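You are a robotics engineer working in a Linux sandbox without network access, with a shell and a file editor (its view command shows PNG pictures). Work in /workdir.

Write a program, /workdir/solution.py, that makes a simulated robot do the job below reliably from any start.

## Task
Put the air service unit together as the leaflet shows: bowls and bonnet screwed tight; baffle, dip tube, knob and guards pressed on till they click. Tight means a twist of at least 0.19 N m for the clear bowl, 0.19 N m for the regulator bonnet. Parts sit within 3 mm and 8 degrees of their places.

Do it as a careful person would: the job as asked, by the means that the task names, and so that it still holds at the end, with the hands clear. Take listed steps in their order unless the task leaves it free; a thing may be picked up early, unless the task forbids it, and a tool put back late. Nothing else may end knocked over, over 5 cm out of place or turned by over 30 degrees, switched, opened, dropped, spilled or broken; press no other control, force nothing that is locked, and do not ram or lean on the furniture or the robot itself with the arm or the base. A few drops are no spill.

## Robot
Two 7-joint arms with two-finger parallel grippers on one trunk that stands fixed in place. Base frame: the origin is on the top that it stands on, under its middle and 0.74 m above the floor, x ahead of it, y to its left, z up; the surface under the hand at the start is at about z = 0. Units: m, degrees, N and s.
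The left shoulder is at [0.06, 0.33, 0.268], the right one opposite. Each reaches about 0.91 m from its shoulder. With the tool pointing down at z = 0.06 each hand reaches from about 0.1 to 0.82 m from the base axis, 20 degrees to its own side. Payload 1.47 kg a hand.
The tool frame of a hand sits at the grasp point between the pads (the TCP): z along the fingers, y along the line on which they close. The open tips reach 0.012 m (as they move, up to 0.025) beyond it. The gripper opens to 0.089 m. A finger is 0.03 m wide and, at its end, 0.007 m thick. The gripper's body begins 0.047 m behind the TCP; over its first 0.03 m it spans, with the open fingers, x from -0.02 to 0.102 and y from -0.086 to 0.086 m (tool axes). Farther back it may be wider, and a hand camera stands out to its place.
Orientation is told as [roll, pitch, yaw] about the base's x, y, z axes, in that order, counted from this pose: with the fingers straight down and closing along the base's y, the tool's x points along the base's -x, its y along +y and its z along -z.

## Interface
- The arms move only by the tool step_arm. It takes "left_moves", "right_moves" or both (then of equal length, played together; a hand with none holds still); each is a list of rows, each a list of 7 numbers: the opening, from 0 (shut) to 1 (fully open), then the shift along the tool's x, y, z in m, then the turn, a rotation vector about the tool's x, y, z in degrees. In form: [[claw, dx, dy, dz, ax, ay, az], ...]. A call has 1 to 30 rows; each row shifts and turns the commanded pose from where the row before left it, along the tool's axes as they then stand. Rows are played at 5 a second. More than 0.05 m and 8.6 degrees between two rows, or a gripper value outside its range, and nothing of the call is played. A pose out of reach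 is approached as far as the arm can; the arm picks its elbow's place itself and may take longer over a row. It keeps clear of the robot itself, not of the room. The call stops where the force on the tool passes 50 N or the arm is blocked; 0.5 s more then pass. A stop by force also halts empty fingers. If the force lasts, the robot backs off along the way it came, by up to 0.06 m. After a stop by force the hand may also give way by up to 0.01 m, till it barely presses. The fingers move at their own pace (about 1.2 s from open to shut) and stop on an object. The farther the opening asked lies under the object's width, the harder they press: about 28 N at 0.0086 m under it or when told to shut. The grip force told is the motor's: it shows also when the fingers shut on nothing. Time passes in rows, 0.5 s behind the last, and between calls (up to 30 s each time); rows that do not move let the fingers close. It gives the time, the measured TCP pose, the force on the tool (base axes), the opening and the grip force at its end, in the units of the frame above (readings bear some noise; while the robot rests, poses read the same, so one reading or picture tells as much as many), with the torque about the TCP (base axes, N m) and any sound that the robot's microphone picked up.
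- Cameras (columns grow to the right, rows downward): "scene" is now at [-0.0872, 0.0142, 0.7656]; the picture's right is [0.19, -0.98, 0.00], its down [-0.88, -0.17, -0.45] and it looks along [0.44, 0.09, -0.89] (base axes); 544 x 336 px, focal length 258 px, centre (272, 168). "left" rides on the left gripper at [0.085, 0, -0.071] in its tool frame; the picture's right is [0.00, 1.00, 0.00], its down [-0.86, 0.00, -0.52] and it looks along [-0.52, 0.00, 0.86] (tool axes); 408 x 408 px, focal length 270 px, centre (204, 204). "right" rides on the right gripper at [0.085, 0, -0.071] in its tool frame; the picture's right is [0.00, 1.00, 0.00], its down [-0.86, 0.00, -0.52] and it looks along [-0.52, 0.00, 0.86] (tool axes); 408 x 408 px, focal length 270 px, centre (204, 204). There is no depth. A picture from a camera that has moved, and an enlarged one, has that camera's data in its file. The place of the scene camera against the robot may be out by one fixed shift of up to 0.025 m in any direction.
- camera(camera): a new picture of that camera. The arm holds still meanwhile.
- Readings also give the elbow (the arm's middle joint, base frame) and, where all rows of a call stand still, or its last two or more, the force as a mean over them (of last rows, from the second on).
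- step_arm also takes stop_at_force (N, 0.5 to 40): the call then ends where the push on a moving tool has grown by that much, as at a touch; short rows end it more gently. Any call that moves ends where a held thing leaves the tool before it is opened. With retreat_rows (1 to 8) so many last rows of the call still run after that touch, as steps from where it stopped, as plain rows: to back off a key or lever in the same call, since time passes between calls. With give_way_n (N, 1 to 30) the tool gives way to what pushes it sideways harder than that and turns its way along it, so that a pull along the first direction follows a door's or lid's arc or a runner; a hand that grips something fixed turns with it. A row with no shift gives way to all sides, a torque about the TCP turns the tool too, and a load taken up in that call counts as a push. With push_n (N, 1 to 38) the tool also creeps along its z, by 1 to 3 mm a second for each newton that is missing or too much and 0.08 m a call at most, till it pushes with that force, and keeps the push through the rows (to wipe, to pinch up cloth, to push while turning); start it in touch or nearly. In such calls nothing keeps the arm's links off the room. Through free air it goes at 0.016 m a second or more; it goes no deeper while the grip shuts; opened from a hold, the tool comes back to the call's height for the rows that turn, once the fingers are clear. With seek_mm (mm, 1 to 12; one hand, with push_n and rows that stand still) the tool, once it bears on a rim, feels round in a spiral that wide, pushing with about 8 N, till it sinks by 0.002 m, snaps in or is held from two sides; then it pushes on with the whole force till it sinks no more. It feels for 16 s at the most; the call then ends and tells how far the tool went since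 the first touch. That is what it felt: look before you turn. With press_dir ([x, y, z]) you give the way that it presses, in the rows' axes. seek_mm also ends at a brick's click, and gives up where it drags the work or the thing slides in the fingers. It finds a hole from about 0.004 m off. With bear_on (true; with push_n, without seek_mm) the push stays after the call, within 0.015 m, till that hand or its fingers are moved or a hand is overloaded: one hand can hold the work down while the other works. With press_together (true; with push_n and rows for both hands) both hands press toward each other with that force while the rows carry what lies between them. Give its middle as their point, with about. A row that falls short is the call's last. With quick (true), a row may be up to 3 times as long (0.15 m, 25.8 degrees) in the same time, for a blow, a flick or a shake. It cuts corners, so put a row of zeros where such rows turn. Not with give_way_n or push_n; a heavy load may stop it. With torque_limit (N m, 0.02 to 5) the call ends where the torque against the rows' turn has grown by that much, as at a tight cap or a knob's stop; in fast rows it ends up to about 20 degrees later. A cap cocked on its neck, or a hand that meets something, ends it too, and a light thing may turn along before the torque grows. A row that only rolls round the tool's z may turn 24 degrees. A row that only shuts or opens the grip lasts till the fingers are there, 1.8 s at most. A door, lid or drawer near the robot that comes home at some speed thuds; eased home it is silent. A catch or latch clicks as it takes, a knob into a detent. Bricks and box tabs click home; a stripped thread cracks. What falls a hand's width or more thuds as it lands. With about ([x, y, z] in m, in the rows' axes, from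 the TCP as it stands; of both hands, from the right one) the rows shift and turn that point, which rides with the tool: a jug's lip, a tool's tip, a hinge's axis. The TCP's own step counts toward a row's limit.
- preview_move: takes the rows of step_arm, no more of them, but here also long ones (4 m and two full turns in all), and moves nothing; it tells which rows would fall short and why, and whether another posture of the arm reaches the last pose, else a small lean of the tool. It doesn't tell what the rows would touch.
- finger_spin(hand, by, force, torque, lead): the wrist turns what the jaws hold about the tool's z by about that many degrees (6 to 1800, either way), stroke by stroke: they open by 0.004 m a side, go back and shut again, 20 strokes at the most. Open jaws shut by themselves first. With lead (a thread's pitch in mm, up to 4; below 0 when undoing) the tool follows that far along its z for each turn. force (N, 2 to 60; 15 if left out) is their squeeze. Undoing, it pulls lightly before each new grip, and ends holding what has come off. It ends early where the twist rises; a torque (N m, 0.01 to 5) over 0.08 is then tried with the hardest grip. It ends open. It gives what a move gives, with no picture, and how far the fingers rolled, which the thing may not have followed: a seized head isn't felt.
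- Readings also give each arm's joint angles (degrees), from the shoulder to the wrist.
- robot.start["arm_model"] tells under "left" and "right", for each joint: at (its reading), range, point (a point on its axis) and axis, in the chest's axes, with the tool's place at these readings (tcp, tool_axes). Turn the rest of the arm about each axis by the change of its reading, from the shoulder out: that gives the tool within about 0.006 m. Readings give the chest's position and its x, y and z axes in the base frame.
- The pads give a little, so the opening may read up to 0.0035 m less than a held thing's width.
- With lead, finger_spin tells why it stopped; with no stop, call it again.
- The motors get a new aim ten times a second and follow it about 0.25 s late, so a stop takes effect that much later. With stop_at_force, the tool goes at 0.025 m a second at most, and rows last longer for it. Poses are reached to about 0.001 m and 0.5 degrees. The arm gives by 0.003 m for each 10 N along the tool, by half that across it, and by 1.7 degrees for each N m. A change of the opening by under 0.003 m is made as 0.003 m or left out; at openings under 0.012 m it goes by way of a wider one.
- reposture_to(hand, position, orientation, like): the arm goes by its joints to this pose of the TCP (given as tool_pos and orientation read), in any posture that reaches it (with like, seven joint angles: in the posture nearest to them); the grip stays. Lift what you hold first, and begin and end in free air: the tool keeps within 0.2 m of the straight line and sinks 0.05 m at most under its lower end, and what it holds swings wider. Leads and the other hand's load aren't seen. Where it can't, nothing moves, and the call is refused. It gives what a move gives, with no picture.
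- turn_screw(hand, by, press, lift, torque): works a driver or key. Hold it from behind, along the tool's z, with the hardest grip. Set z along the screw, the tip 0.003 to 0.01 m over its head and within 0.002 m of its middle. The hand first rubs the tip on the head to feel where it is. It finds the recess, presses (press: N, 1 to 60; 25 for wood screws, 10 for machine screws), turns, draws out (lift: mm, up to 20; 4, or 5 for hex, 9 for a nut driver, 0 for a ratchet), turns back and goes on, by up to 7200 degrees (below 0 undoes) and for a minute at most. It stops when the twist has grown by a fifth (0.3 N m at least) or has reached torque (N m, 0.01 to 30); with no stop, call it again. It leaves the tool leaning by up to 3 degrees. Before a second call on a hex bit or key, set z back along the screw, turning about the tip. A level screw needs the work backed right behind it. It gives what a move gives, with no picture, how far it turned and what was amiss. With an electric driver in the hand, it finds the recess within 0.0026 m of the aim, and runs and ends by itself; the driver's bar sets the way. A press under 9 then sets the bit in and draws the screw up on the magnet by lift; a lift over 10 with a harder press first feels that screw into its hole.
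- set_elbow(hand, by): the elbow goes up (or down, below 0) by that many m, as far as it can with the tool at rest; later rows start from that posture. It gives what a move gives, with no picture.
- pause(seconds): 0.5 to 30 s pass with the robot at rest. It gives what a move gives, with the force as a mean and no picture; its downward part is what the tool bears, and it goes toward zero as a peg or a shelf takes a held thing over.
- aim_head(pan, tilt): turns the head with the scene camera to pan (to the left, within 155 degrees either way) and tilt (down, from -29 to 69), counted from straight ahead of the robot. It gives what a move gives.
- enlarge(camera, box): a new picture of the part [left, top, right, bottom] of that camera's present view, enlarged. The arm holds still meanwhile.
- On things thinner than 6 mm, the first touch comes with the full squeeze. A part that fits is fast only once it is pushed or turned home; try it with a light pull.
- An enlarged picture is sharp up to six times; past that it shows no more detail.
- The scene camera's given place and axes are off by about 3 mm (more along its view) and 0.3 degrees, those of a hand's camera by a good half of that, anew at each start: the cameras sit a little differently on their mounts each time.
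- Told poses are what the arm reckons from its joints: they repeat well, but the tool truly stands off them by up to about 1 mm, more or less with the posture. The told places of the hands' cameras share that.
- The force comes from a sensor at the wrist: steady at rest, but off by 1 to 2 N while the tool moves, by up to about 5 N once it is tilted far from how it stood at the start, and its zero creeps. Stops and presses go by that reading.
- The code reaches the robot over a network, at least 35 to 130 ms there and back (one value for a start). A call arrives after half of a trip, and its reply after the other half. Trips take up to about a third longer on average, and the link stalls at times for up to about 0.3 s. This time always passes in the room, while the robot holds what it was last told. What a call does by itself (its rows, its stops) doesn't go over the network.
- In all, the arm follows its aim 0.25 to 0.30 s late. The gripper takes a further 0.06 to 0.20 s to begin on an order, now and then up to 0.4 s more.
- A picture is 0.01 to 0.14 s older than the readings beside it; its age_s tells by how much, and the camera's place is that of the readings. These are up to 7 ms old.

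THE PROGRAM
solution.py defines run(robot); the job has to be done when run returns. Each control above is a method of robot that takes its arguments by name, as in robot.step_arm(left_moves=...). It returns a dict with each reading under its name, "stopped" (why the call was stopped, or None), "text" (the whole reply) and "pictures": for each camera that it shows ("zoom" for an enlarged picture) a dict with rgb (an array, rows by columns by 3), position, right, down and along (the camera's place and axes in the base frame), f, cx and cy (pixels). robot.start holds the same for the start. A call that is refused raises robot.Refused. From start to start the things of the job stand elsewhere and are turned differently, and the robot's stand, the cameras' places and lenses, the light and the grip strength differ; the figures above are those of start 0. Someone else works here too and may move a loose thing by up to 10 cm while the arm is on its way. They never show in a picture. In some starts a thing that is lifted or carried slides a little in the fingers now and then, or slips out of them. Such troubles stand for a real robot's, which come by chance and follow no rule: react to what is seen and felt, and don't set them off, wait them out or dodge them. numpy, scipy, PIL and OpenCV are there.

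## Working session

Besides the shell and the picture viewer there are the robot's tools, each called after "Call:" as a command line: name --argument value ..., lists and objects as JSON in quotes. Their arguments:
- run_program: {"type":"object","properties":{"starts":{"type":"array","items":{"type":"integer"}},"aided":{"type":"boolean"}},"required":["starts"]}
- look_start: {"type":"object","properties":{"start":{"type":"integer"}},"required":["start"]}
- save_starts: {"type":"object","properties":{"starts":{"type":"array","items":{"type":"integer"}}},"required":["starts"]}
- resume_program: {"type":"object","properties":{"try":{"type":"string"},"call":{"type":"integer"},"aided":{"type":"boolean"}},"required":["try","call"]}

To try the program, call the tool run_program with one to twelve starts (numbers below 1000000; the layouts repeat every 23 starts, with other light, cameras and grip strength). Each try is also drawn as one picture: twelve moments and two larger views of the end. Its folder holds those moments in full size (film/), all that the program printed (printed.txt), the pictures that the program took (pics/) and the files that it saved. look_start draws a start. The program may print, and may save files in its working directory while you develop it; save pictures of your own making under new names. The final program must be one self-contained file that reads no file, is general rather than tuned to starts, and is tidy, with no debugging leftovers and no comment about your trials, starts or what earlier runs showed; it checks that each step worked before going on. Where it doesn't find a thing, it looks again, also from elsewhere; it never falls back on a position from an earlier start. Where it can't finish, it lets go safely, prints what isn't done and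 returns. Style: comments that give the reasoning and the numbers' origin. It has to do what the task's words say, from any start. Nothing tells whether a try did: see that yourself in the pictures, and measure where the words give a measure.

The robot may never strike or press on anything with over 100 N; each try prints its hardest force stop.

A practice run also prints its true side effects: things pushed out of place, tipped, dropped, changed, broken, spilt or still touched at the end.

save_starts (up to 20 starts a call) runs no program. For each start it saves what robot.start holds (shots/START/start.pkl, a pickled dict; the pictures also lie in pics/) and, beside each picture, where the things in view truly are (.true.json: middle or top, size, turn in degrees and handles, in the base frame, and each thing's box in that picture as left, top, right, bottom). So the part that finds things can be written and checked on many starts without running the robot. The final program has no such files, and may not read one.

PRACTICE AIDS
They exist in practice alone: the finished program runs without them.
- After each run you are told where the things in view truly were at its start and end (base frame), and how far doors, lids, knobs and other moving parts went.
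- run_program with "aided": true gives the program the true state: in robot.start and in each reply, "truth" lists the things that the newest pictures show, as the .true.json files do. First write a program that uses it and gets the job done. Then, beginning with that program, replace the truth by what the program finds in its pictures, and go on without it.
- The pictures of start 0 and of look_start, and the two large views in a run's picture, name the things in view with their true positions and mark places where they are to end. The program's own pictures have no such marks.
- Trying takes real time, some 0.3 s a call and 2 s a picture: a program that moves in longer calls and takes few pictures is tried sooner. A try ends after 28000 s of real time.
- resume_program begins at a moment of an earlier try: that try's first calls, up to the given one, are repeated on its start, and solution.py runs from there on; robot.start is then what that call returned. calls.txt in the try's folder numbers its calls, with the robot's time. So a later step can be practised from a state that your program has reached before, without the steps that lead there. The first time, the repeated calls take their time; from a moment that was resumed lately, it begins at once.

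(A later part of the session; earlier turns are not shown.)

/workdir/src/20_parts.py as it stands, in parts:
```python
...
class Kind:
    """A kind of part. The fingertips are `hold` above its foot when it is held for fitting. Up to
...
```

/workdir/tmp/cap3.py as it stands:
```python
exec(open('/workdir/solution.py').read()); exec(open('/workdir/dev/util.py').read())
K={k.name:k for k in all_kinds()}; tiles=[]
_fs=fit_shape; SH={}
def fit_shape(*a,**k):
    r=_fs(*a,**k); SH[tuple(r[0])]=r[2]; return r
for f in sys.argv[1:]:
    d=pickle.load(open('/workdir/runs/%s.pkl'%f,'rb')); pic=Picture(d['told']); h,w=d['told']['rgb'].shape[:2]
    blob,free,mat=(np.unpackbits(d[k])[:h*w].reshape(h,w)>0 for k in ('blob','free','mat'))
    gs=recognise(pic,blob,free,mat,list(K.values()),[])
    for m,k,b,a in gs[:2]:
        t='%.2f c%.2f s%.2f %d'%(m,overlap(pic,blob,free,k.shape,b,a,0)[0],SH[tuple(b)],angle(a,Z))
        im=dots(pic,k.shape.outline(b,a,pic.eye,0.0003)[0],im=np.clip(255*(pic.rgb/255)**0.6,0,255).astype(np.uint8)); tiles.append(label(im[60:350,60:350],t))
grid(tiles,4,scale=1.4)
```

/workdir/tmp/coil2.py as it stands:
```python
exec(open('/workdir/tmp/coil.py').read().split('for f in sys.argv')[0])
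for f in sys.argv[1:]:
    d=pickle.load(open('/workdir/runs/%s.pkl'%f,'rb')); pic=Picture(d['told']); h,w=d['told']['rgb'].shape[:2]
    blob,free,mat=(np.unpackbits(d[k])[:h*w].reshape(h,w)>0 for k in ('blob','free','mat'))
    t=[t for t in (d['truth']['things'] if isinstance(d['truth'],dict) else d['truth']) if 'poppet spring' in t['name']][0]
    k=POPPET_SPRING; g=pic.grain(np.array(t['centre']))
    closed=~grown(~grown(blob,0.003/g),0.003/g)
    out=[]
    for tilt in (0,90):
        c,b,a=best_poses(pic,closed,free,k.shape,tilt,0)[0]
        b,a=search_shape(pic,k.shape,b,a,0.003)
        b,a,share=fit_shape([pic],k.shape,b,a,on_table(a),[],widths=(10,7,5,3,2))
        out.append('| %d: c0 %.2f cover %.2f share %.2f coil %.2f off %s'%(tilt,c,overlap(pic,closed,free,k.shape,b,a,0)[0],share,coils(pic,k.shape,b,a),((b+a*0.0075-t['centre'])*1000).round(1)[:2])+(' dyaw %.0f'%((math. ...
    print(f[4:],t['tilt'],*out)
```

Call:
run_program --starts '[2,6,23,24,28,32,33,34,37,38,39,40]' --aided true

```text
start 2: the program ran to its end; ended at 323 s after 278 calls; force stops 0; side effects: none; picture: runs/032_start2/film.png
truly, at the start (base frame, m): swirl ring middle [0.136, 0.213, 0.005], turned -44.0 degrees; filter element middle [0.282, -0.032, 0.017], turned -115.0 degrees; poppet spring middle [0.344, -0.194, 0.008], turned -20.0 degrees; brass poppet middle [0.435, -0.031, 0.009], turned -40.0 degrees; regulator diaphragm middle [0.109, -0.13, 0.01], turned 117.0 degrees; main spring middle [0.384, -0.326, 0.018], turned -172.0 degrees; spring button middle [0.329, -0.476, 0.006], turned -101.0 degrees; filter baffle middle [0.265, 0.229, 0.009], turned 142.0 degrees; clear bowl middle [0.228, 0.333, 0.022], turned 105.0 degrees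; bowl guard middle [0.422, 0.186, 0.026], turned -12.0 degrees; clear bowl middle [0.16, -0.013, 0.022], turned 60.0 degrees; bowl guard middle [0.459, 0.384, 0.026], turned 18.0 degrees; regulator bonnet middle [0.243, -0.322, 0.021], turned 69.0 degrees; regulator knob middle [0.422, -0.183, 0.011], turned -39.0 degrees; dip tube middle [0.456, -0.377, 0.009], turned -113.0 degrees; leaflet middle [0.627, -0.01, 0.133], turned -90.0 degrees
truly, at the end (base frame, m): swirl ring middle [0.199, 0.13, 0.005], turned -44.0 degrees; filter element middle [0.282, -0.032, 0.017], turned -115.0 degrees; regulator diaphragm middle [0.319, 0.449, 0.01], turned 100.0 degrees; main spring middle [0.384, -0.326, 0.018], turned -172.0 degrees; spring button middle [0.329, -0.476, 0.006], turned -101.0 degrees; filter baffle middle [0.265, 0.229, 0.009], turned 142.0 degrees; clear bowl middle [0.228, 0.333, 0.022], turned 105.0 degrees; bowl guard middle [0.422, 0.186, 0.026], turned -12.0 degrees; clear bowl middle [0.16, -0.013, 0.022], turned 60.0 degrees; bowl guard middle [0.459, 0.384, 0.026], turned 18.0 degrees; regulator bonnet middle [0.243, -0.322, 0.021], turned 69.0 degrees; regulator knob middle [0.422, -0.183, 0.011], turned -39.0 degrees; dip tube middle [0.456, -0.377, 0.009], turned -113.0 degrees
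#121 LAID poppet spring 0 [90]
#133 FETCHED poppet spring TRUE [-8.4, 0.1, 0.4] tilt 90/0
#141 LAY no pick swirl ring 0 78
#174 FETCHED swirl ring TRUE [-0.2, -0.7, -0.3] tilt 0/0
#196 lay: the fingers did not close on the diaphragm as they should
#233 LAID diaphragm 0 [0]
#257 LAID diaphragm 0 [0]
#269 FETCHED diaphragm TRUE [-0.1, 1.0, 0.3] tilt 0/0

start 6: the program ran to its end; ended at 315 s after 257 calls; force stops 0; side effects: none; picture: runs/032_start6/film.png
truly, at the start (base frame, m): swirl ring middle [0.216, 0.072, 0.005], turned -161.0 degrees; filter element middle [0.392, 0.044, 0.017], turned -73.0 degrees; poppet spring middle [0.367, -0.431, 0.008], turned 122.0 degrees; brass poppet middle [0.224, -0.1, 0.009], turned -60.0 degrees; regulator diaphragm middle [0.371, -0.515, 0.01], turned 104.0 degrees; main spring middle [0.212, -0.328, 0.018], turned -72.0 degrees; spring button middle [0.194, -0.265, 0.006], turned -62.0 degrees; filter baffle middle [0.142, 0.143, 0.009], turned -151.0 degrees; clear bowl middle [0.199, -0.165, 0.022], turned 121.0 degrees; bowl guard middle [0.285, 0.407, 0.026], turned -106.0 degrees; clear bowl middle [0.087, -0.144, 0.022], turned 56.0 degrees; bowl guard middle [0.31, 0.16, 0.026], turned -103.0 degrees; regulator bonnet middle [0.279, -0.408, 0.021], turned 125.0 degrees; regulator knob middle [0.328, -0.318, 0.011], turned 63.0 degrees; dip tube middle [0.414, -0.127, 0.009], turned -159.0 degrees; leaflet middle [0.568, -0.141, 0.133], turned -89.0 degrees
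truly, at the end (base frame, m): swirl ring middle [0.216, 0.072, 0.005], turned -161.0 degrees; filter element middle [0.392, 0.044, 0.017], turned -73.0 degrees; poppet spring middle [0.528, -0.47, 0.008], turned 45.0 degrees; brass poppet middle [0.224, -0.1, 0.009], turned -60.0 degrees; regulator diaphragm middle [0.371, -0.515, 0.01], turned 104.0 degrees; main spring middle [0.212, -0.328, 0.018], turned -72.0 degrees; spring button middle [0.168, -0.029, 0.006], turned 42.0 degrees; filter baffle middle [0.142, 0.143, 0.009], turned -151.0 degrees; clear bowl middle [0.199, -0.165, 0.022], turned 121.0 degrees; bowl guard middle [0.285, 0.407, 0.026], turned -106.0 degrees; clear bowl middle [0.087, -0.144, 0.022], turned 56.0 degrees; bowl guard middle [0.31, 0.16, 0.026], turned -103.0 degrees; regulator bonnet middle [0.279, -0.408, 0.021], turned 125.0 degrees; regulator knob middle [0.328, -0.318, 0.011], turned 63.0 degrees; dip tube middle [0.414, -0.127, 0.009], turned -159.0 degrees
#113 LAID poppet spring 90 [90]
#145 FETCHED poppet spring TRUE [-0.7, 0.4, 0.3] tilt 0/0
#153 LAY no pick spring button 0 70
#184 FETCHED spring button TRUE [0.4, -0.3, -0.3] tilt 0/0
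#217 LAID poppet spring 90 [90]
#249 FETCHED poppet spring TRUE [-1.0, 0.1, -0.5] tilt 0/0

start 23: the program ran to its end; ended at 1237 s after 704 calls; force stops 0; side effects: none; picture: runs/032_start23/film.png
truly, at the start (base frame, m): regulator diaphragm middle [0.434, -0.113, 0.01], turned 49.0 degrees; main spring middle [0.255, -0.09, 0.018], turned 69.0 degrees; spring button middle [0.274, 0.043, 0.006], turned -44.0 degrees; filter baffle middle [0.365, 0.392, 0.009], turned 163.0 degrees; clear bowl middle [0.235, 0.109, 0.022], turned -171.0 degrees; bowl guard middle [0.394, 0.493, 0.026], turned -119.0 degrees; clear bowl middle [0.101, 0.158, 0.022], turned 54.0 degrees; bowl guard middle [0.237, 0.297, 0.026], turned -9.0 degrees; regulator bonnet middle [0.582, -0.138, 0.021], turned -88.0 degrees; regulator knob middle [0.094, -0.085, 0.011], turned -171.0 degrees; dip tube middle [0.462, 0.136, 0.009], turned 97.0 degrees; leaflet middle [0.61, 0.165, 0.133], turned -90.0 degrees
truly, at the end (base frame, m): filter baffle middle [0.348, 0.228, 0.119], turned 120.0 degrees; clear bowl middle [0.348, 0.228, 0.106], turned -82.0 degrees; bowl guard middle [0.348, 0.228, 0.088], turned -135.0 degrees; clear bowl middle [0.348, 0.052, 0.106], turned -88.0 degrees; bowl guard middle [0.348, 0.052, 0.088], turned 106.0 degrees; regulator bonnet middle [0.348, 0.14, 0.11], turned -93.0 degrees; regulator knob middle [0.348, 0.14, 0.145], turned -134.0 degrees; dip tube middle [0.348, 0.052, 0.096], turned 125.0 degrees
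#212 dip tube: things are not where they seemed to be
#442 knob: the knob slipped out of the fingers
#700 The unit is put together.

start 24: the program ran to its end; ended at 1276 s after 751 calls; force stops 0; side effects: none; picture: runs/032_start24/film.png
truly, at the start (base frame, m): swirl ring middle [0.444, 0.126, 0.005], turned 136.0 degrees; filter element middle [0.231, 0.245, 0.017], turned -8.0 degrees; poppet spring middle [0.49, -0.34, 0.008], turned -66.0 degrees; brass poppet middle [0.368, -0.414, 0.009], turned 42.0 degrees; regulator diaphragm middle [0.261, 0.074, 0.01], turned 53.0 degrees; main spring middle [0.11, -0.014, 0.018], turned -66.0 degrees; spring button middle [0.424, -0.122, 0.006], turned -125.0 degrees; filter baffle middle [0.385, 0.337, 0.009], turned 111.0 degrees; clear bowl middle [0.419, 0.025, 0.022], turned 75.0 degrees; bowl guard middle [0.472, 0.22, 0.026], turned -63.0 degrees; clear bowl middle [0.234, -0.068, 0.022], turned -67.0 degrees; bowl guard middle [0.237, 0.17, 0.026], turned -128.0 degrees; regulator knob middle [0.431, -0.25, 0.011], turned -159.0 degrees; dip tube middle [0.427, -0.343, 0.009], turned -118.0 degrees; leaflet middle [0.627, -0.06, 0.133], turned -90.0 degrees
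truly, at the end (base frame, m): filter baffle middle [0.348, 0.028, 0.119], turned 94.0 degrees; clear bowl middle [0.348, -0.148, 0.106], turned -159.0 degrees; bowl guard middle [0.348, 0.028, 0.088], turned -150.0 degrees; clear bowl middle [0.348, 0.028, 0.106], turned 132.0 degrees; bowl guard middle [0.348, -0.148, 0.088], turned -75.0 degrees; regulator bonnet middle [0.348, -0.06, 0.11], turned 16.0 degrees; regulator knob middle [0.348, -0.06, 0.145], turned -171.0 degrees; dip tube middle [0.348, -0.148, 0.096], turned -65.0 degrees
#178 dip tube: things are not where they seemed to be
#465 knob: the knob has slid in the fingers
#747 The unit is put together.

start 28: the program ran to its end; ended at 1351 s after 813 calls; force stops 0; side effects: none; picture: runs/032_start28/film.png
truly, at the start (base frame, m): swirl ring middle [0.209, -0.187, 0.005], turned -78.0 degrees; filter element middle [0.245, 0.372, 0.017], turned -37.0 degrees; regulator diaphragm middle [0.024, -0.232, 0.01], turned 82.0 degrees; main spring middle [0.385, -0.109, 0.018], turned 130.0 degrees; spring button middle [0.306, -0.324, 0.006], turned -58.0 degrees; filter baffle middle [0.372, -0.03, 0.009], turned -8.0 degrees; clear bowl middle [0.063, 0.211, 0.022], turned -115.0 degrees; bowl guard middle [0.369, 0.323, 0.026], turned -159.0 degrees; clear bowl middle [0.094, -0.048, 0.022], turned 103.0 degrees; bowl guard middle [0.199, 0.155, 0.026], turned 144.0 degrees; regulator knob middle [0.407, -0.168, 0.011], turned 171.0 degrees; dip tube middle [0.367, -0.251, 0.009], turned 40.0 degrees; leaflet middle [0.556, -0.091, 0.133], turned -88.0 degrees
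truly, at the end (base frame, m): filter baffle middle [0.298, 0.078, 0.119], turned -25.0 degrees; clear bowl middle [0.298, 0.078, 0.106], turned 51.0 degrees; bowl guard middle [0.298, 0.078, 0.088], turned 60.0 degrees; clear bowl middle [0.298, -0.098, 0.106], turned -73.0 degrees; bowl guard middle [0.298, -0.098, 0.088], turned -15.0 degrees; regulator bonnet middle [0.298, -0.01, 0.11], turned -9.0 degrees; regulator knob middle [0.298, -0.01, 0.145], turned -174.0 degrees; dip tube middle [0.298, -0.098, 0.096], turned -16.0 degrees
#372 diaphragm: the hand was held up on its way to the diaphragm
#554 bowl: the left arm was stopped on its way
#556 bowl: the left arm was stopped on its way
#808 The unit is put together.

start 32: the program ran to its end; ended at 1573 s after 890 calls; force stops 0; side effects: none; picture: runs/032_start32/film.png
truly, at the start (base frame, m): swirl ring middle [0.247, 0.387, 0.005], turned 82.0 degrees; filter element middle [0.422, 0.127, 0.017], turned -119.0 degrees; brass poppet middle [0.376, -0.236, 0.009], turned -131.0 degrees; regulator diaphragm middle [0.102, -0.017, 0.01], turned -156.0 degrees; main spring middle [0.185, -0.367, 0.018], turned -32.0 degrees; spring button middle [0.303, -0.201, 0.006], turned -10.0 degrees; filter baffle middle [0.186, 0.349, 0.009], turned -69.0 degrees; clear bowl middle [0.361, 0.221, 0.022], turned 51.0 degrees; bowl guard middle [0.265, 0.268, 0.026], turned 99.0 degrees; clear bowl middle [0.403, -0.147, 0.022], turned 24.0 degrees; bowl guard middle [0.104, 0.199, 0.026], turned -39.0 degrees; regulator bonnet middle [0.358, -0.366, 0.021], turned 96.0 degrees; regulator knob middle [0.199, -0.438, 0.011], turned -170.0 degrees; dip tube middle [0.185, -0.065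, 0.009], turned -91.0 degrees; leaflet middle [0.572, -0.021, 0.133], turned -90.0 degrees
truly, at the end (base frame, m): 
#148 baffle: things are not where they seemed to be
#161 baffle: the hand was held up on its way to the baffle
#635 bowl: the bowl has slid in the fingers
#699 guard: the guard slipped out of the fingers
#770 guard: the guard slipped out of the fingers
#782 guard: the hand was held up on its way to the guard
#793 guard: the hand was held up on its way to the guard
#804 guard: the hand was held up on its way to the guard
#823 guard: the right hand can't get where it should
#888 The unit is put together.

start 33: the program ran to its end; ended at 1307 s after 730 calls; force stops 0; side effects: none; picture: runs/032_start33/film.png
truly, at the start (base frame, m): swirl ring middle [0.265, -0.011, 0.005], turned -117.0 degrees; filter element middle [0.362, 0.288, 0.017], turned -45.0 degrees; regulator diaphragm middle [0.476, -0.195, 0.01], turned 109.0 degrees; main spring middle [0.105, -0.058, 0.018], turned 152.0 degrees; spring button middle [0.465, -0.273, 0.006], turned 156.0 degrees; filter baffle middle [0.229, 0.052, 0.009], turned 32.0 degrees; clear bowl middle [0.482, 0.367, 0.022], turned 25.0 degrees; bowl guard middle [0.44, 0.198, 0.026], turned 163.0 degrees; clear bowl middle [0.471, -0.039, 0.022], turned -48.0 degrees; bowl guard middle [0.247, 0.317, 0.026], turned 71.0 degrees; regulator bonnet middle [0.277, -0.222, 0.021], turned 91.0 degrees; regulator knob middle [0.37, -0.397, 0.011], turned 85.0 degrees; dip tube middle [0.389, -0.179, 0.009], turned 37.0 degrees; leaflet middle [0.627, 0.04, 0.133], turned -90.0 degrees
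truly, at the end (base frame, m): 
#145 baffle: things are not where they seemed to be
#242 poppet spring: the hand was held up on its way to the poppet spring
#253 poppet spring: the robot won't move its left arm that way
#725 The unit is put together.

start 34: the program ran to its end; ended at 1624 s after 1068 calls; force stops 0; side effects: none; picture: runs/032_start34/film.png
truly, at the start (base frame, m): filter element middle [0.154, 0.182, 0.017], turned -5.0 degrees; brass poppet middle [0.21, -0.045, 0.009], turned 54.0 degrees; regulator diaphragm middle [0.046, -0.143, 0.01], turned 73.0 degrees; main spring middle [0.289, -0.183, 0.018], turned -44.0 degrees; spring button middle [0.312, -0.37, 0.006], turned 94.0 degrees; clear bowl middle [0.376, 0.316, 0.022], turned -11.0 degrees; bowl guard middle [0.304, 0.474, 0.026], turned -165.0 degrees; clear bowl middle [0.39, 0.066, 0.022], turned -46.0 degrees; bowl guard middle [0.22, 0.35, 0.026], turned -168.0 degrees; regulator bonnet middle [0.474, -0.252, 0.021], turned 26.0 degrees; regulator knob middle [0.408, -0.165, 0.011], turned 53.0 degrees; dip tube middle [0.24, 0.062, 0.009], turned 71.0 degrees; leaflet middle [0.577, 0.09, 0.133], turned -90.0 degrees
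truly, at the end (base frame, m): swirl ring middle [0.298, 0.178, 0.071], turned 144.0 degrees; poppet spring middle [0.046, -0.25, 0.008], turned 85.0 degrees; brass poppet middle [0.21, -0.045, 0.009], turned 54.0 degrees; regulator diaphragm middle [0.046, -0.143, 0.01], turned 73.0 degrees; main spring middle [0.289, -0.183, 0.018], turned -44.0 degrees; spring button middle [0.312, -0.37, 0.006], turned 94.0 degrees; filter baffle middle [0.298, 0.178, 0.119], turned 74.0 degrees; clear bowl middle [0.376, 0.316, 0.022], turned -11.0 degrees; bowl guard middle [0.304, 0.474, 0.026], turned -165.0 degrees; clear bowl middle [0.39, 0.066, 0.022], turned -46.0 degrees; bowl guard middle [0.22, 0.35, 0.026], turned -168.0 degrees; regulator bonnet middle [0.474, -0.252, 0.021], turned 26.0 degrees; regulator knob middle [0.408, -0.165, 0.011], turned 53.0 degrees; dip tube middle [0.298, 0.002, 0.096], turned 22.0 degrees
#221 dip tube: the dip tube slipped out of the fingers
#293 poppet spring: things are not where they seemed to be
#358 poppet spring: things are not where they seemed to be
#454 poppet spring: things are not where they seemed to be
#472 poppet spring: things are not where they seemed to be
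#490 poppet spring: things are not where they seemed to be
#530 poppet spring: things are not where they seemed to be
#608 poppet spring: things are not where they seemed to be
#630 poppet spring: things are not where they seemed to be
#647 poppet spring: things are not where they seemed to be
#729 poppet spring: things are not where they seemed to be
#750 poppet spring: things are not where they seemed to be
#767 poppet spring: things are not where they seemed to be
#786 poppet spring: things are not where they seemed to be
#827 poppet spring: things are not where they seemed to be
#844 poppet spring: things are not where they seemed to be
#862 poppet spring: things are not where they seemed to be
#945 poppet spring: things are not where they seemed to be
#965 poppet spring: things are not where they seemed to be
#1043 poppet spring: things are not where they seemed to be
#1062 poppet spring: things are not where they seemed to be
#1062 Stopped: gave up on the poppet spring. Not done: poppet spring on the regulator, poppet on the regulator, diaphragm on the regulator, main spring on the regulator, spring button on the regulator, bonnet on the regulator, knob on the regulator, bowl on the filter, bowl on the oiler, guard on the filter, guard on the oiler

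start 37: the program ran to its end; ended at 1345 s after 738 calls; force stops 0; side effects: none; picture: runs/032_start37/film.png
truly, at the start (base frame, m): swirl ring middle [0.08, 0.202, 0.005], turned -178.0 degrees; filter element middle [0.264, 0.384, 0.017], turned 124.0 degrees; brass poppet middle [0.423, -0.174, 0.009], turned 177.0 degrees; regulator diaphragm middle [0.233, -0.324, 0.01], turned -15.0 degrees; main spring middle [0.317, -0.337, 0.018], turned -2.0 degrees; spring button middle [0.316, -0.415, 0.006], turned -161.0 degrees; filter baffle middle [0.265, 0.091, 0.009], turned -6.0 degrees; clear bowl middle [0.149, -0.159, 0.022], turned -22.0 degrees; bowl guard middle [0.392, -0.009, 0.026], turned -83.0 degrees; clear bowl middle [0.145, -0.047, 0.022], turned 123.0 degrees; bowl guard middle [0.435, 0.237, 0.026], turned 172.0 degrees; regulator bonnet middle [0.32, -0.561, 0.021], turned 157.0 degrees; regulator knob middle [-0.005, -0.198, 0.011], turned -67.0 degrees; dip tube middle [0.414, -0.114, 0.009], turned 63.0 degrees; leaflet middle [0.577, -0.11, 0.133], turned -90.0 degrees
truly, at the end (base frame, m): 
#437 knob: the left arm finds no clear way
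#580 bowl: the bowl met something before the mat
#735 The unit is put together.

start 38: the program ran to its end; ended at 1278 s after 733 calls; force stops 0; side effects: none; picture: runs/032_start38/film.png
truly, at the start (base frame, m): swirl ring middle [0.181, 0.19, 0.005], turned -27.0 degrees; filter element middle [0.442, 0.157, 0.017], turned -119.0 degrees; poppet spring middle [0.425, -0.078, 0.008], turned -100.0 degrees; brass poppet middle [0.264, 0.024, 0.009], turned 146.0 degrees; regulator diaphragm middle [0.173, -0.274, 0.01], turned -27.0 degrees; main spring middle [0.41, -0.339, 0.018], turned 63.0 degrees; spring button middle [0.222, 0.074, 0.006], turned -54.0 degrees; filter baffle middle [0.412, 0.23, 0.009], turned 149.0 degrees; clear bowl middle [0.242, 0.278, 0.022], turned 26.0 degrees; bowl guard middle [0.449, 0.359, 0.026], turned 102.0 degrees; clear bowl middle [0.458, 0.05, 0.022], turned -51.0 degrees; bowl guard middle [0.443, 0.493, 0.026], turned -138.0 degrees; regulator bonnet middle [0.565, -0.308, 0.021], turned 68.0 degrees; regulator knob middle [0.291, -0.418, 0.011], turned -96.0 degrees; dip tube middle [0.302, -0.176, 0.009], turned -106.0 degrees; leaflet middle [0.627, 0.04, 0.133], turned -90.0 degrees
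truly, at the end (base frame, m): swirl ring middle [0.348, 0.128, 0.071], turned 18.0 degrees; filter baffle middle [0.348, 0.128, 0.119], turned 120.0 degrees; clear bowl middle [0.348, 0.128, 0.106], turned 81.0 degrees; bowl guard middle [0.348, -0.048, 0.088], turned -131.0 degrees; clear bowl middle [0.348, -0.048, 0.106], turned -130.0 degrees; bowl guard middle [0.348, 0.128, 0.088], turned -135.0 degrees; regulator bonnet middle [0.348, 0.04, 0.11], turned 56.0 degrees; regulator knob middle [0.348, 0.04, 0.145], turned 41.0 degrees; dip tube middle [0.348, -0.048, 0.096], turned 133.0 degrees
#383 bonnet: things are not where they seemed to be
#402 bonnet: the bonnet has slid in the fingers
#461 knob: the knob has slid in the fingers
#692 guard: the guard slipped out of the fingers
#730 The unit is put together.

start 39: the program ran to its end; ended at 1310 s after 739 calls; force stops 0; side effects: none; picture: runs/032_start39/film.png
truly, at the start (base frame, m): swirl ring middle [0.407, 0.045, 0.005], turned 98.0 degrees; filter element middle [0.351, 0.469, 0.017], turned 67.0 degrees; poppet spring middle [0.45, -0.351, 0.008], turned -35.0 degrees; brass poppet middle [0.49, -0.255, 0.009], turned 25.0 degrees; regulator diaphragm middle [0.097, 0.095, 0.01], turned -86.0 degrees; main spring middle [0.235, -0.188, 0.018], turned -81.0 degrees; filter baffle middle [0.369, 0.207, 0.009], turned -10.0 degrees; clear bowl middle [0.194, 0.149, 0.022], turned -62.0 degrees; bowl guard middle [0.023, 0.178, 0.026], turned -124.0 degrees; clear bowl middle [0.414, -0.042, 0.022], turned -134.0 degrees; bowl guard middle [0.239, 0.265, 0.026], turned -73.0 degrees; regulator bonnet middle [0.224, -0.032, 0.021], turned 61.0 degrees; regulator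 knob middle [0.204, -0.27, 0.011], turned -36.0 degrees; dip tube middle [0.426, 0.152, 0.009], turned 176.0 degrees; leaflet middle [0.577, 0.09, 0.133], turned -90.0 degrees
truly, at the end (base frame, m): 
#331 spring button: things are not where they seemed to be
#371 bonnet: the bonnet slipped out of the fingers
#736 The unit is put together.

start 40: the program ran to its end; ended at 1180 s after 656 calls; force stops 0; side effects: none; picture: runs/032_start40/film.png
truly, at the start (base frame, m): swirl ring middle [0.389, 0.299, 0.005], turned 77.0 degrees; filter element middle [0.213, 0.297, 0.017], turned 171.0 degrees; poppet spring middle [0.312, -0.205, 0.008], turned -129.0 degrees; regulator diaphragm middle [0.24, 0.066, 0.01], turned -2.0 degrees; main spring middle [0.467, -0.108, 0.018], turned -81.0 degrees; spring button middle [0.421, -0.097, 0.006], turned 72.0 degrees; filter baffle middle [0.5, 0.348, 0.009], turned -35.0 degrees; clear bowl middle [0.234, -0.022, 0.022], turned 132.0 degrees; bowl guard middle [0.397, 0.437, 0.026], turned 128.0 degrees; clear bowl middle [0.18, -0.25, 0.022], turned -159.0 degrees; bowl guard middle [0.427, 0.219, 0.026], turned -108.0 degrees; regulator bonnet middle [0.534, -0.222, 0.021], turned 137.0 degrees; regulator knob middle [0.339, -0.322, 0.011], turned 110.0 degrees; dip tube middle [0.412, 0.079, 0.009], turned 79.0 degrees; leaflet middle [0.617, 0.097, 0.133], turned -88.0 degrees
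truly, at the end (base frame, m): filter baffle middle [0.348, 0.128, 0.119], turned -34.0 degrees; clear bowl middle [0.348, 0.128, 0.106], turned -88.0 degrees; bowl guard middle [0.348, 0.128, 0.088], turned -104.0 degrees; clear bowl middle [0.348, -0.048, 0.106], turned 82.0 degrees; bowl guard middle [0.348, -0.048, 0.088], turned 45.0 degrees; regulator bonnet middle [0.348, 0.04, 0.11], turned -9.0 degrees; regulator knob middle [0.348, 0.04, 0.145], turned -175.0 degrees; dip tube middle [0.348, -0.048, 0.096], turned -178.0 degrees
#261 poppet: the left arm finds no clear way
#654 The unit is put together.
```

```bash
cd /workdir
grep -n "poppet spring" runs/032_start34/log.txt | cut -c1-210 | head -48; echo; sed -n '/LAY poppet spring/,/FETCHED poppet/p' runs/032_start2/log.txt | cut -c1-200
```

```text
16:#78 identify [0.0482, -0.2499, 0.01] 0.0131 0.0000 0.8769 poppet spring [0.0473, -0.2504, 0.0] [0.0, 0.0, 1.0]
113:#281 plan poppet spring left 2.3417 0 None [-30.3, 2.58, 29.42] 0 0 [0.0, 0.0233, 0.0869] [0.12, 0.0, 0.0] [54.61, 16.58, 35.0, 131.29, -57.56, 8.77, -38.8] [64.15, -8.36, -50.0, 83.76, -6.53, 101.57, 13.13
114:#289 second look [0.0473, -0.2504, 0.0075] 0.0105 0.2314 0.9222 poppet spring [0.0449, -0.2495, 0.0] [0.0, 0.0, 1.0]
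115:#290 measure poppet spring [-2.61, 1.19, 0.0] 0.0000 0.8135 [44.66, -249.2, 0.0]
116:#292 measure poppet spring [0.5629, -0.5153, 0.0] 0.0000 0.0000 [45.23, -249.72, 0.0]
117:#293 !! poppet spring: things are not where they seemed to be
118:#303 identify [0.047, -0.2508, 0.01] 0.0130 0.0000 0.9173 poppet spring [0.0467, -0.2501, 0.0] [0.0, 0.0, 1.0]
119:#303 plan poppet spring left 2.2018 0 None [-30.3, 2.58, 29.42] 0 0 [0.0, 0.0233, 0.0869] [0.12, 0.0, 0.0] [54.68, 16.54, 35.0, 131.33, -57.63, 8.78, -38.66] [-139.42, 5.9, 150.0, 83.83, -3.0, 101.26, 10.12
120:#310 second look [0.0467, -0.2501, 0.0075] 0.0105 0.2222 0.9092 poppet spring [0.0452, -0.2495, 0.0] [0.0, 0.0, 1.0]
121:#311 measure poppet spring [-1.66, 0.63, 0.0] 0.0000 0.7713 [45.02, -249.46, 0.0]
122:#313 measure poppet spring [1.97, 1.21, 0.0] 0.0000 0.6250 [46.99, -248.26, 0.0]
124:#315 swept poppet spring [0.12, 0.0, 0.0] [0.0165, -0.2355, 0.0287] [-0.1, 0.4, -0.3]
125:#325 identify [0.0468, -0.2505, 0.01] 0.0124 0.0000 0.9195 poppet spring [0.0463, -0.25, 0.0] [0.0, 0.0, 1.0]
126:#325 plan poppet spring left 2.1305 0 None [-30.3, 2.58, 29.42] 0 0 [0.0, 0.0233, 0.0869] [0.12, 0.0, 0.0] [54.73, 16.52, 35.0, 131.33, -57.68, 8.8, -38.57] [-139.42, 5.9, 150.0, 83.83, -3.0, 101.26, 10.12]
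127:#332 second look [0.0463, -0.25, 0.0075] 0.0105 0.2357 0.9059 poppet spring [0.0453, -0.2493, 0.0] [0.0, 0.0, 1.0]
128:#333 measure poppet spring [-1.02, 0.69, 0.0] 0.0000 0.7396 [45.24, -249.32, 0.0]
129:#335 measure poppet spring [0.4966, -0.4866, 0.0] 0.0000 0.9167 [45.74, -249.8, 0.0]
132:#337 swept poppet spring [0.12, 0.0, 0.0] [0.0162, -0.2358, 0.0324] [1.0, 0.3, -0.3]
133:#348 identify [0.047, -0.2502, 0.01] 0.0123 0.0000 0.9161 poppet spring [0.0468, -0.2503, 0.0] [0.0, 0.0, 1.0]
134:#348 plan poppet spring left 2.2590 0 None [-30.3, 2.58, 29.42] 0 0 [0.0, 0.0233, 0.0869] [0.12, 0.0, 0.0] [54.67, 16.57, 35.0, 131.29, -57.62, 8.8, -38.69] [64.15, -8.36, -50.0, 83.76, -6.53, 101.57, 13.13
135:#354 second look [0.0468, -0.2503, 0.0075] 0.0105 0.2620 0.8921 poppet spring [0.0446, -0.2493, -0.0] [0.0, 0.0, 1.0]
136:#355 measure poppet spring [-2.25, 1.06, 0.0] 0.0000 0.7969 [44.54, -249.26, 0.0]
137:#357 measure poppet spring [0.911, 0.0476, 0.0] 0.0000 0.0000 [45.45, -249.21, 0.0]
138:#358 !! poppet spring: things are not where they seemed to be
139:#366 identify [0.047, -0.2509, 0.01] 0.0130 0.0000 0.8984 poppet spring [0.047, -0.2504, -0.0] [0.0, 0.0, 1.0]
140:#366 plan poppet spring left 2.2984 0 None [-30.3, 2.58, 29.42] 0 0 [0.0, 0.0233, 0.0869] [0.12, 0.0, 0.0] [54.65, 16.58, 35.0, 131.28, -57.6, 8.79, -38.74] [64.15, -8.36, -50.0, 83.76, -6.53, 101.57, 13.13
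141:#371 second look [0.047, -0.2504, 0.0075] 0.0105 0.2156 0.9154 poppet spring [0.0456, -0.2496, 0.0] [0.0, 0.0, 1.0]
142:#372 measure poppet spring [-2.04, 1.0, 0.0] 0.0000 0.7358 [44.94, -249.4, -0.0]
143:#374 measure poppet spring [1.18, 0.4, 0.0] 0.0000 0.9000 [46.12, -249.01, -0.0]
145:#376 swept poppet spring [0.12, 0.0, 0.0] [0.0158, -0.2361, 0.0291] [0.6, 0.3, -0.5]
146:#385 identify [0.0478, -0.2502, 0.01] 0.0123 0.0000 0.9148 poppet spring [0.047, -0.2501, 0.0] [0.0, 0.0, 1.0]
147:#385 plan poppet spring left 2.2508 0 None [-30.3, 2.58, 29.42] 0 0 [0.0, 0.0233, 0.0869] [0.12, 0.0, 0.0] [54.63, 16.54, 35.0, 131.34, -57.59, 8.76, -38.74] [64.15, -8.36, -50.0, 83.76, -6.53, 101.57, 13.1
148:#391 second look [0.047, -0.2501, 0.0075] 0.0105 0.2846 0.9069 poppet spring [0.0451, -0.2494, 0.0] [0.0, 0.0, 1.0]
149:#392 measure poppet spring [-1.98, 0.51, -0.0] 0.0000 0.8670 [45.05, -249.61, 0.0]
150:#394 measure poppet spring [0.2145, 0.2225, 0.0] 0.0000 0.9583 [45.26, -249.39, 0.0]
153:#396 swept poppet spring [0.12, 0.0, 0.0] [0.0146, -0.2364, 0.0316] [0.0, 0.1, 0.0]
154:#404 identify [0.0472, -0.2503, 0.01] 0.0126 0.0000 0.9185 poppet spring [0.0468, -0.2504, 0.0] [0.0, 0.0, 1.0]
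155:#404 plan poppet spring left 2.2830 0 None [-30.3, 2.58, 29.42] 0 0 [0.0, 0.0233, 0.0869] [0.12, 0.0, 0.0] [54.67, 16.59, 35.0, 131.27, -57.61, 8.8, -38.71] [64.15, -8.36, -50.0, 83.76, -6.53, 101.57, 13.13
156:#410 second look [0.0468, -0.2504, 0.0075] 0.0105 0.2170 0.9012 poppet spring [0.0451, -0.2492, -0.0] [0.0, 0.0, 1.0]
157:#411 measure poppet spring [-1.79, 1.17, 0.0] 0.0000 0.7853 [45.06, -249.24, 0.0]
158:#413 measure poppet spring [0.8693, 0.2092, 0.0] 0.0000 1.0000 [45.93, -249.03, 0.0]
160:#415 swept poppet spring [0.12, 0.0, 0.0] [0.0152, -0.2359, 0.0298] [0.4, 0.1, -0.4]
161:#424 identify [0.0476, -0.2511, 0.01] 0.0130 0.0000 0.9048 poppet spring [0.0468, -0.2503, -0.0] [0.0, 0.0, 1.0]
162:#424 plan poppet spring left 2.2525 0 None [-30.3, 2.58, 29.42] 0 0 [0.0, 0.0233, 0.0869] [0.12, 0.0, 0.0] [54.67, 16.57, 35.0, 131.29, -57.62, 8.79, -38.69] [64.15, -8.36, -50.0, 83.76, -6.53, 101.57, 13.1
163:#430 second look [0.0468, -0.2503, 0.0075] 0.0105 0.2711 0.9263 poppet spring [0.0456, -0.2493, 0.0] [0.0, 0.0, 1.0]
164:#431 measure poppet spring [-1.35, 1.13, -0.0] 0.0000 0.8601 [45.44, -249.16, -0.0]
165:#433 measure poppet spring [0.3759, 0.1865, -0.0] 0.0000 0.8000 [45.81, -248.97, -0.0]
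167:#435 swept poppet spring [0.12, 0.0, 0.0] [0.0161, -0.236, 0.0292] [0.5, 0.3, -0.2]

#97 LAY poppet spring 0 60 0 60
#101 second look [0.3449, -0.1955, 0.0075] 0.0105 0.0000 0.9491 poppet spring [0.3439, -0.1951, 0.0] [0.0, 0.0, 1.0]
#102 measure poppet spring [-0.7791, 0.1969, 0.0] 0.0000 0.8698 [344.14, -195.32, 0.0]
#104 measure poppet spring [0.2405, -0.0103, 0.0] 0.0000 0.6995 [344.38, -195.33, 0.0]
#106 gripped poppet spring 14.8000 14.6000 22.5 [-0.6515, 0.2978, -0.4737] [0.2, 0.2, 0.2]
#109 in hand poppet spring 2940 0.9666 0.8174 0.0000 14.8000 TRUE [-1.4, -0.2, -0.3] tilt 0/0
#109 REFUSED reposture_to was refused: it found no way there; nothing moved [0.5784, -0.3439, 0.1179] [0.0, 60.0, -90.0] [-23.04, 35.11, 0.0, 99.77, 53.34, 83.53, -138.98]
#113 in hand poppet spring 2940 0.9507 0.8042 0.1173 14.8000 TRUE [-0.6, 0.3, 0.7] tilt 60/60
#115    ~ step_arm 94.9000 [0.5791, -0.3441, 0.0287] F [2.0, -1.6, -0.7] gap 0.0148 row 10 (right hand): FORCE []
#115 put down poppet spring [0.7204, -0.1751, 0.7578] [2.0, -1.6, -0.7] TRUE [-0.2, -0.2, 0.6] tilt 60/60
#121 identify [0.5817, -0.3369, 0.01] 0.0091 0.0000 0.7559 poppet spring [0.5834, -0.337, 0.0] [0.0, 0.0, 1.0]
#121 !! LAID poppet spring 0 [90.0]
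#121 plan poppet spring right 0.0541 0 None [0.0, 0.0, 32.67] 14.6000 28.6000 [0.0, 0.0, 0.09] None [-0.8, 17.12, 0.0, 113.36, 0.0, 49.53, 14.21] [-3.4, -32.1, 0.7, 117.9, 0.4, 94.3, -2.7]
#125 second look [0.5834, -0.337, 0.0075] 0.0105 0.0000 0.7133 poppet spring [0.5814, -0.3447, 0.0073] [0.1511, 0.9885, 0.0]
#126 measure poppet spring [0.3912, 0.4339, 0.0] 0.0000 0.5258 [583.84, -336.57, 0.0]
#128 measure poppet spring [-0.4714, 0.1686, 0.0] 0.0000 0.5044 [583.37, -336.4, 0.0]
#130 gripped poppet spring 15.2000 14.6000 22.7 [-0.5674, -0.7025, -0.1737] [0.0, 0.1, 0.7]
#133 in hand poppet spring 1064 0.5630 0.4511 0.1106 15.2000 TRUE [-8.4, 0.1, 0.4] tilt 90/0
#133 !! FETCHED poppet spring TRUE [-8.4, 0.1, 0.4] tilt 90/0
```

```bash
cd /workdir && sed -n '120,132p' runs/032_start34/log.txt | cut -c1-330; grep "plan poppet spring" runs/032_start34/log.txt | cut -c1-125 | awk '{$1="";print}' | sort | uniq -c | sort -rn | head -30 | cut -c1-130 | awk 'NR<=3 || !/-30.3/'; python3 tmp/cap3.py 032_start2/b121 032_start2/b125 032_start34/b289 032_start34/b303;  python3 tmp/coil2.py 032_start2/b121 032_start2/b125
```

```text
#310 second look [0.0467, -0.2501, 0.0075] 0.0105 0.2222 0.9092 poppet spring [0.0452, -0.2495, 0.0] [0.0, 0.0, 1.0]
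#311 measure poppet spring [-1.66, 0.63, 0.0] 0.0000 0.7713 [45.02, -249.46, 0.0]
#313 measure poppet spring [1.97, 1.21, 0.0] 0.0000 0.6250 [46.99, -248.26, 0.0]
#315    ~ step_arm 415.4000 [0.0165, -0.2355, 0.0287] F [-0.1, 0.4, -0.3] gap 0.0000  ["left hand out of reach, approached as far as the arm can: row 1 (row 1: the arm would meet the robot's body; short by 0.005 m and 0.0 degrees)"]
#315 swept poppet spring [0.12, 0.0, 0.0] [0.0165, -0.2355, 0.0287] [-0.1, 0.4, -0.3]
#325 identify [0.0468, -0.2505, 0.01] 0.0124 0.0000 0.9195 poppet spring [0.0463, -0.25, 0.0] [0.0, 0.0, 1.0]
#325 plan poppet spring left 2.1305 0 None [-30.3, 2.58, 29.42] 0 0 [0.0, 0.0233, 0.0869] [0.12, 0.0, 0.0] [54.73, 16.52, 35.0, 131.33, -57.68, 8.8, -38.57] [-139.42, 5.9, 150.0, 83.83, -3.0, 101.26, 10.12]
#332 second look [0.0463, -0.25, 0.0075] 0.0105 0.2357 0.9059 poppet spring [0.0453, -0.2493, 0.0] [0.0, 0.0, 1.0]
#333 measure poppet spring [-1.02, 0.69, 0.0] 0.0000 0.7396 [45.24, -249.32, 0.0]
#335 measure poppet spring [0.4966, -0.4866, 0.0] 0.0000 0.9167 [45.74, -249.8, 0.0]
#336    ~ step_arm 451.9000 [0.0162, -0.2359, 0.0323] F [1.0, 0.3, 0.0] gap 0.0000  ["left hand out of reach, approached as far as the arm can: row 8 (row 8: the arm would meet the robot's body; short by 0.004 m and 0.0 degrees)"]
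#337    ~ step_arm 452.8000 [0.0162, -0.2358, 0.0324] F [1.0, 0.3, -0.3] gap 0.0000  ["left hand out of reach, approached as far as the arm can: row 1 (row 1: the arm would meet the robot's body; short by 0.004 m and 0.0 degrees)"]
#337 swept poppet spring [0.12, 0.0, 0.0] [0.0162, -0.2358, 0.0324] [1.0, 0.3, -0.3]
      1  plan poppet spring left 2.3898 0 None [-30.3, 2.58, 29.42] 0 0 [0.0, 0.0233, 0.0869] [0.12, 0.0, 0.0] [54.53, 16.56, 35.
      1  plan poppet spring left 2.3786 0 None [-30.3, 2.58, 29.42] 0 0 [0.0, 0.0233, 0.0869] [0.12, 0.0, 0.0] [54.66, 16.65, 35.
      1  plan poppet spring left 2.3531 0 None [-30.3, 2.58, 29.42] 0 0 [0.0, 0.0233, 0.0869] [0.12, 0.0, 0.0] [54.63, 16.61, 35.
start2/b121 90 | 0: c0 0.80 cover 0.72 share 0.58 coil 0.87 off [ 1.4 -1. ] | 90: c0 0.77 cover 0.51 share 0.78 coil 0.90 off [ 1.8 -3.3] dyaw -0
start2/b125 90 | 0: c0 0.74 cover 0.66 share 0.57 coil 0.69 off [ 1.7 -0.4] | 90: c0 0.79 cover 0.76 share 0.53 coil 0.83 off [ 0.6 -1.3] dyaw -11
```

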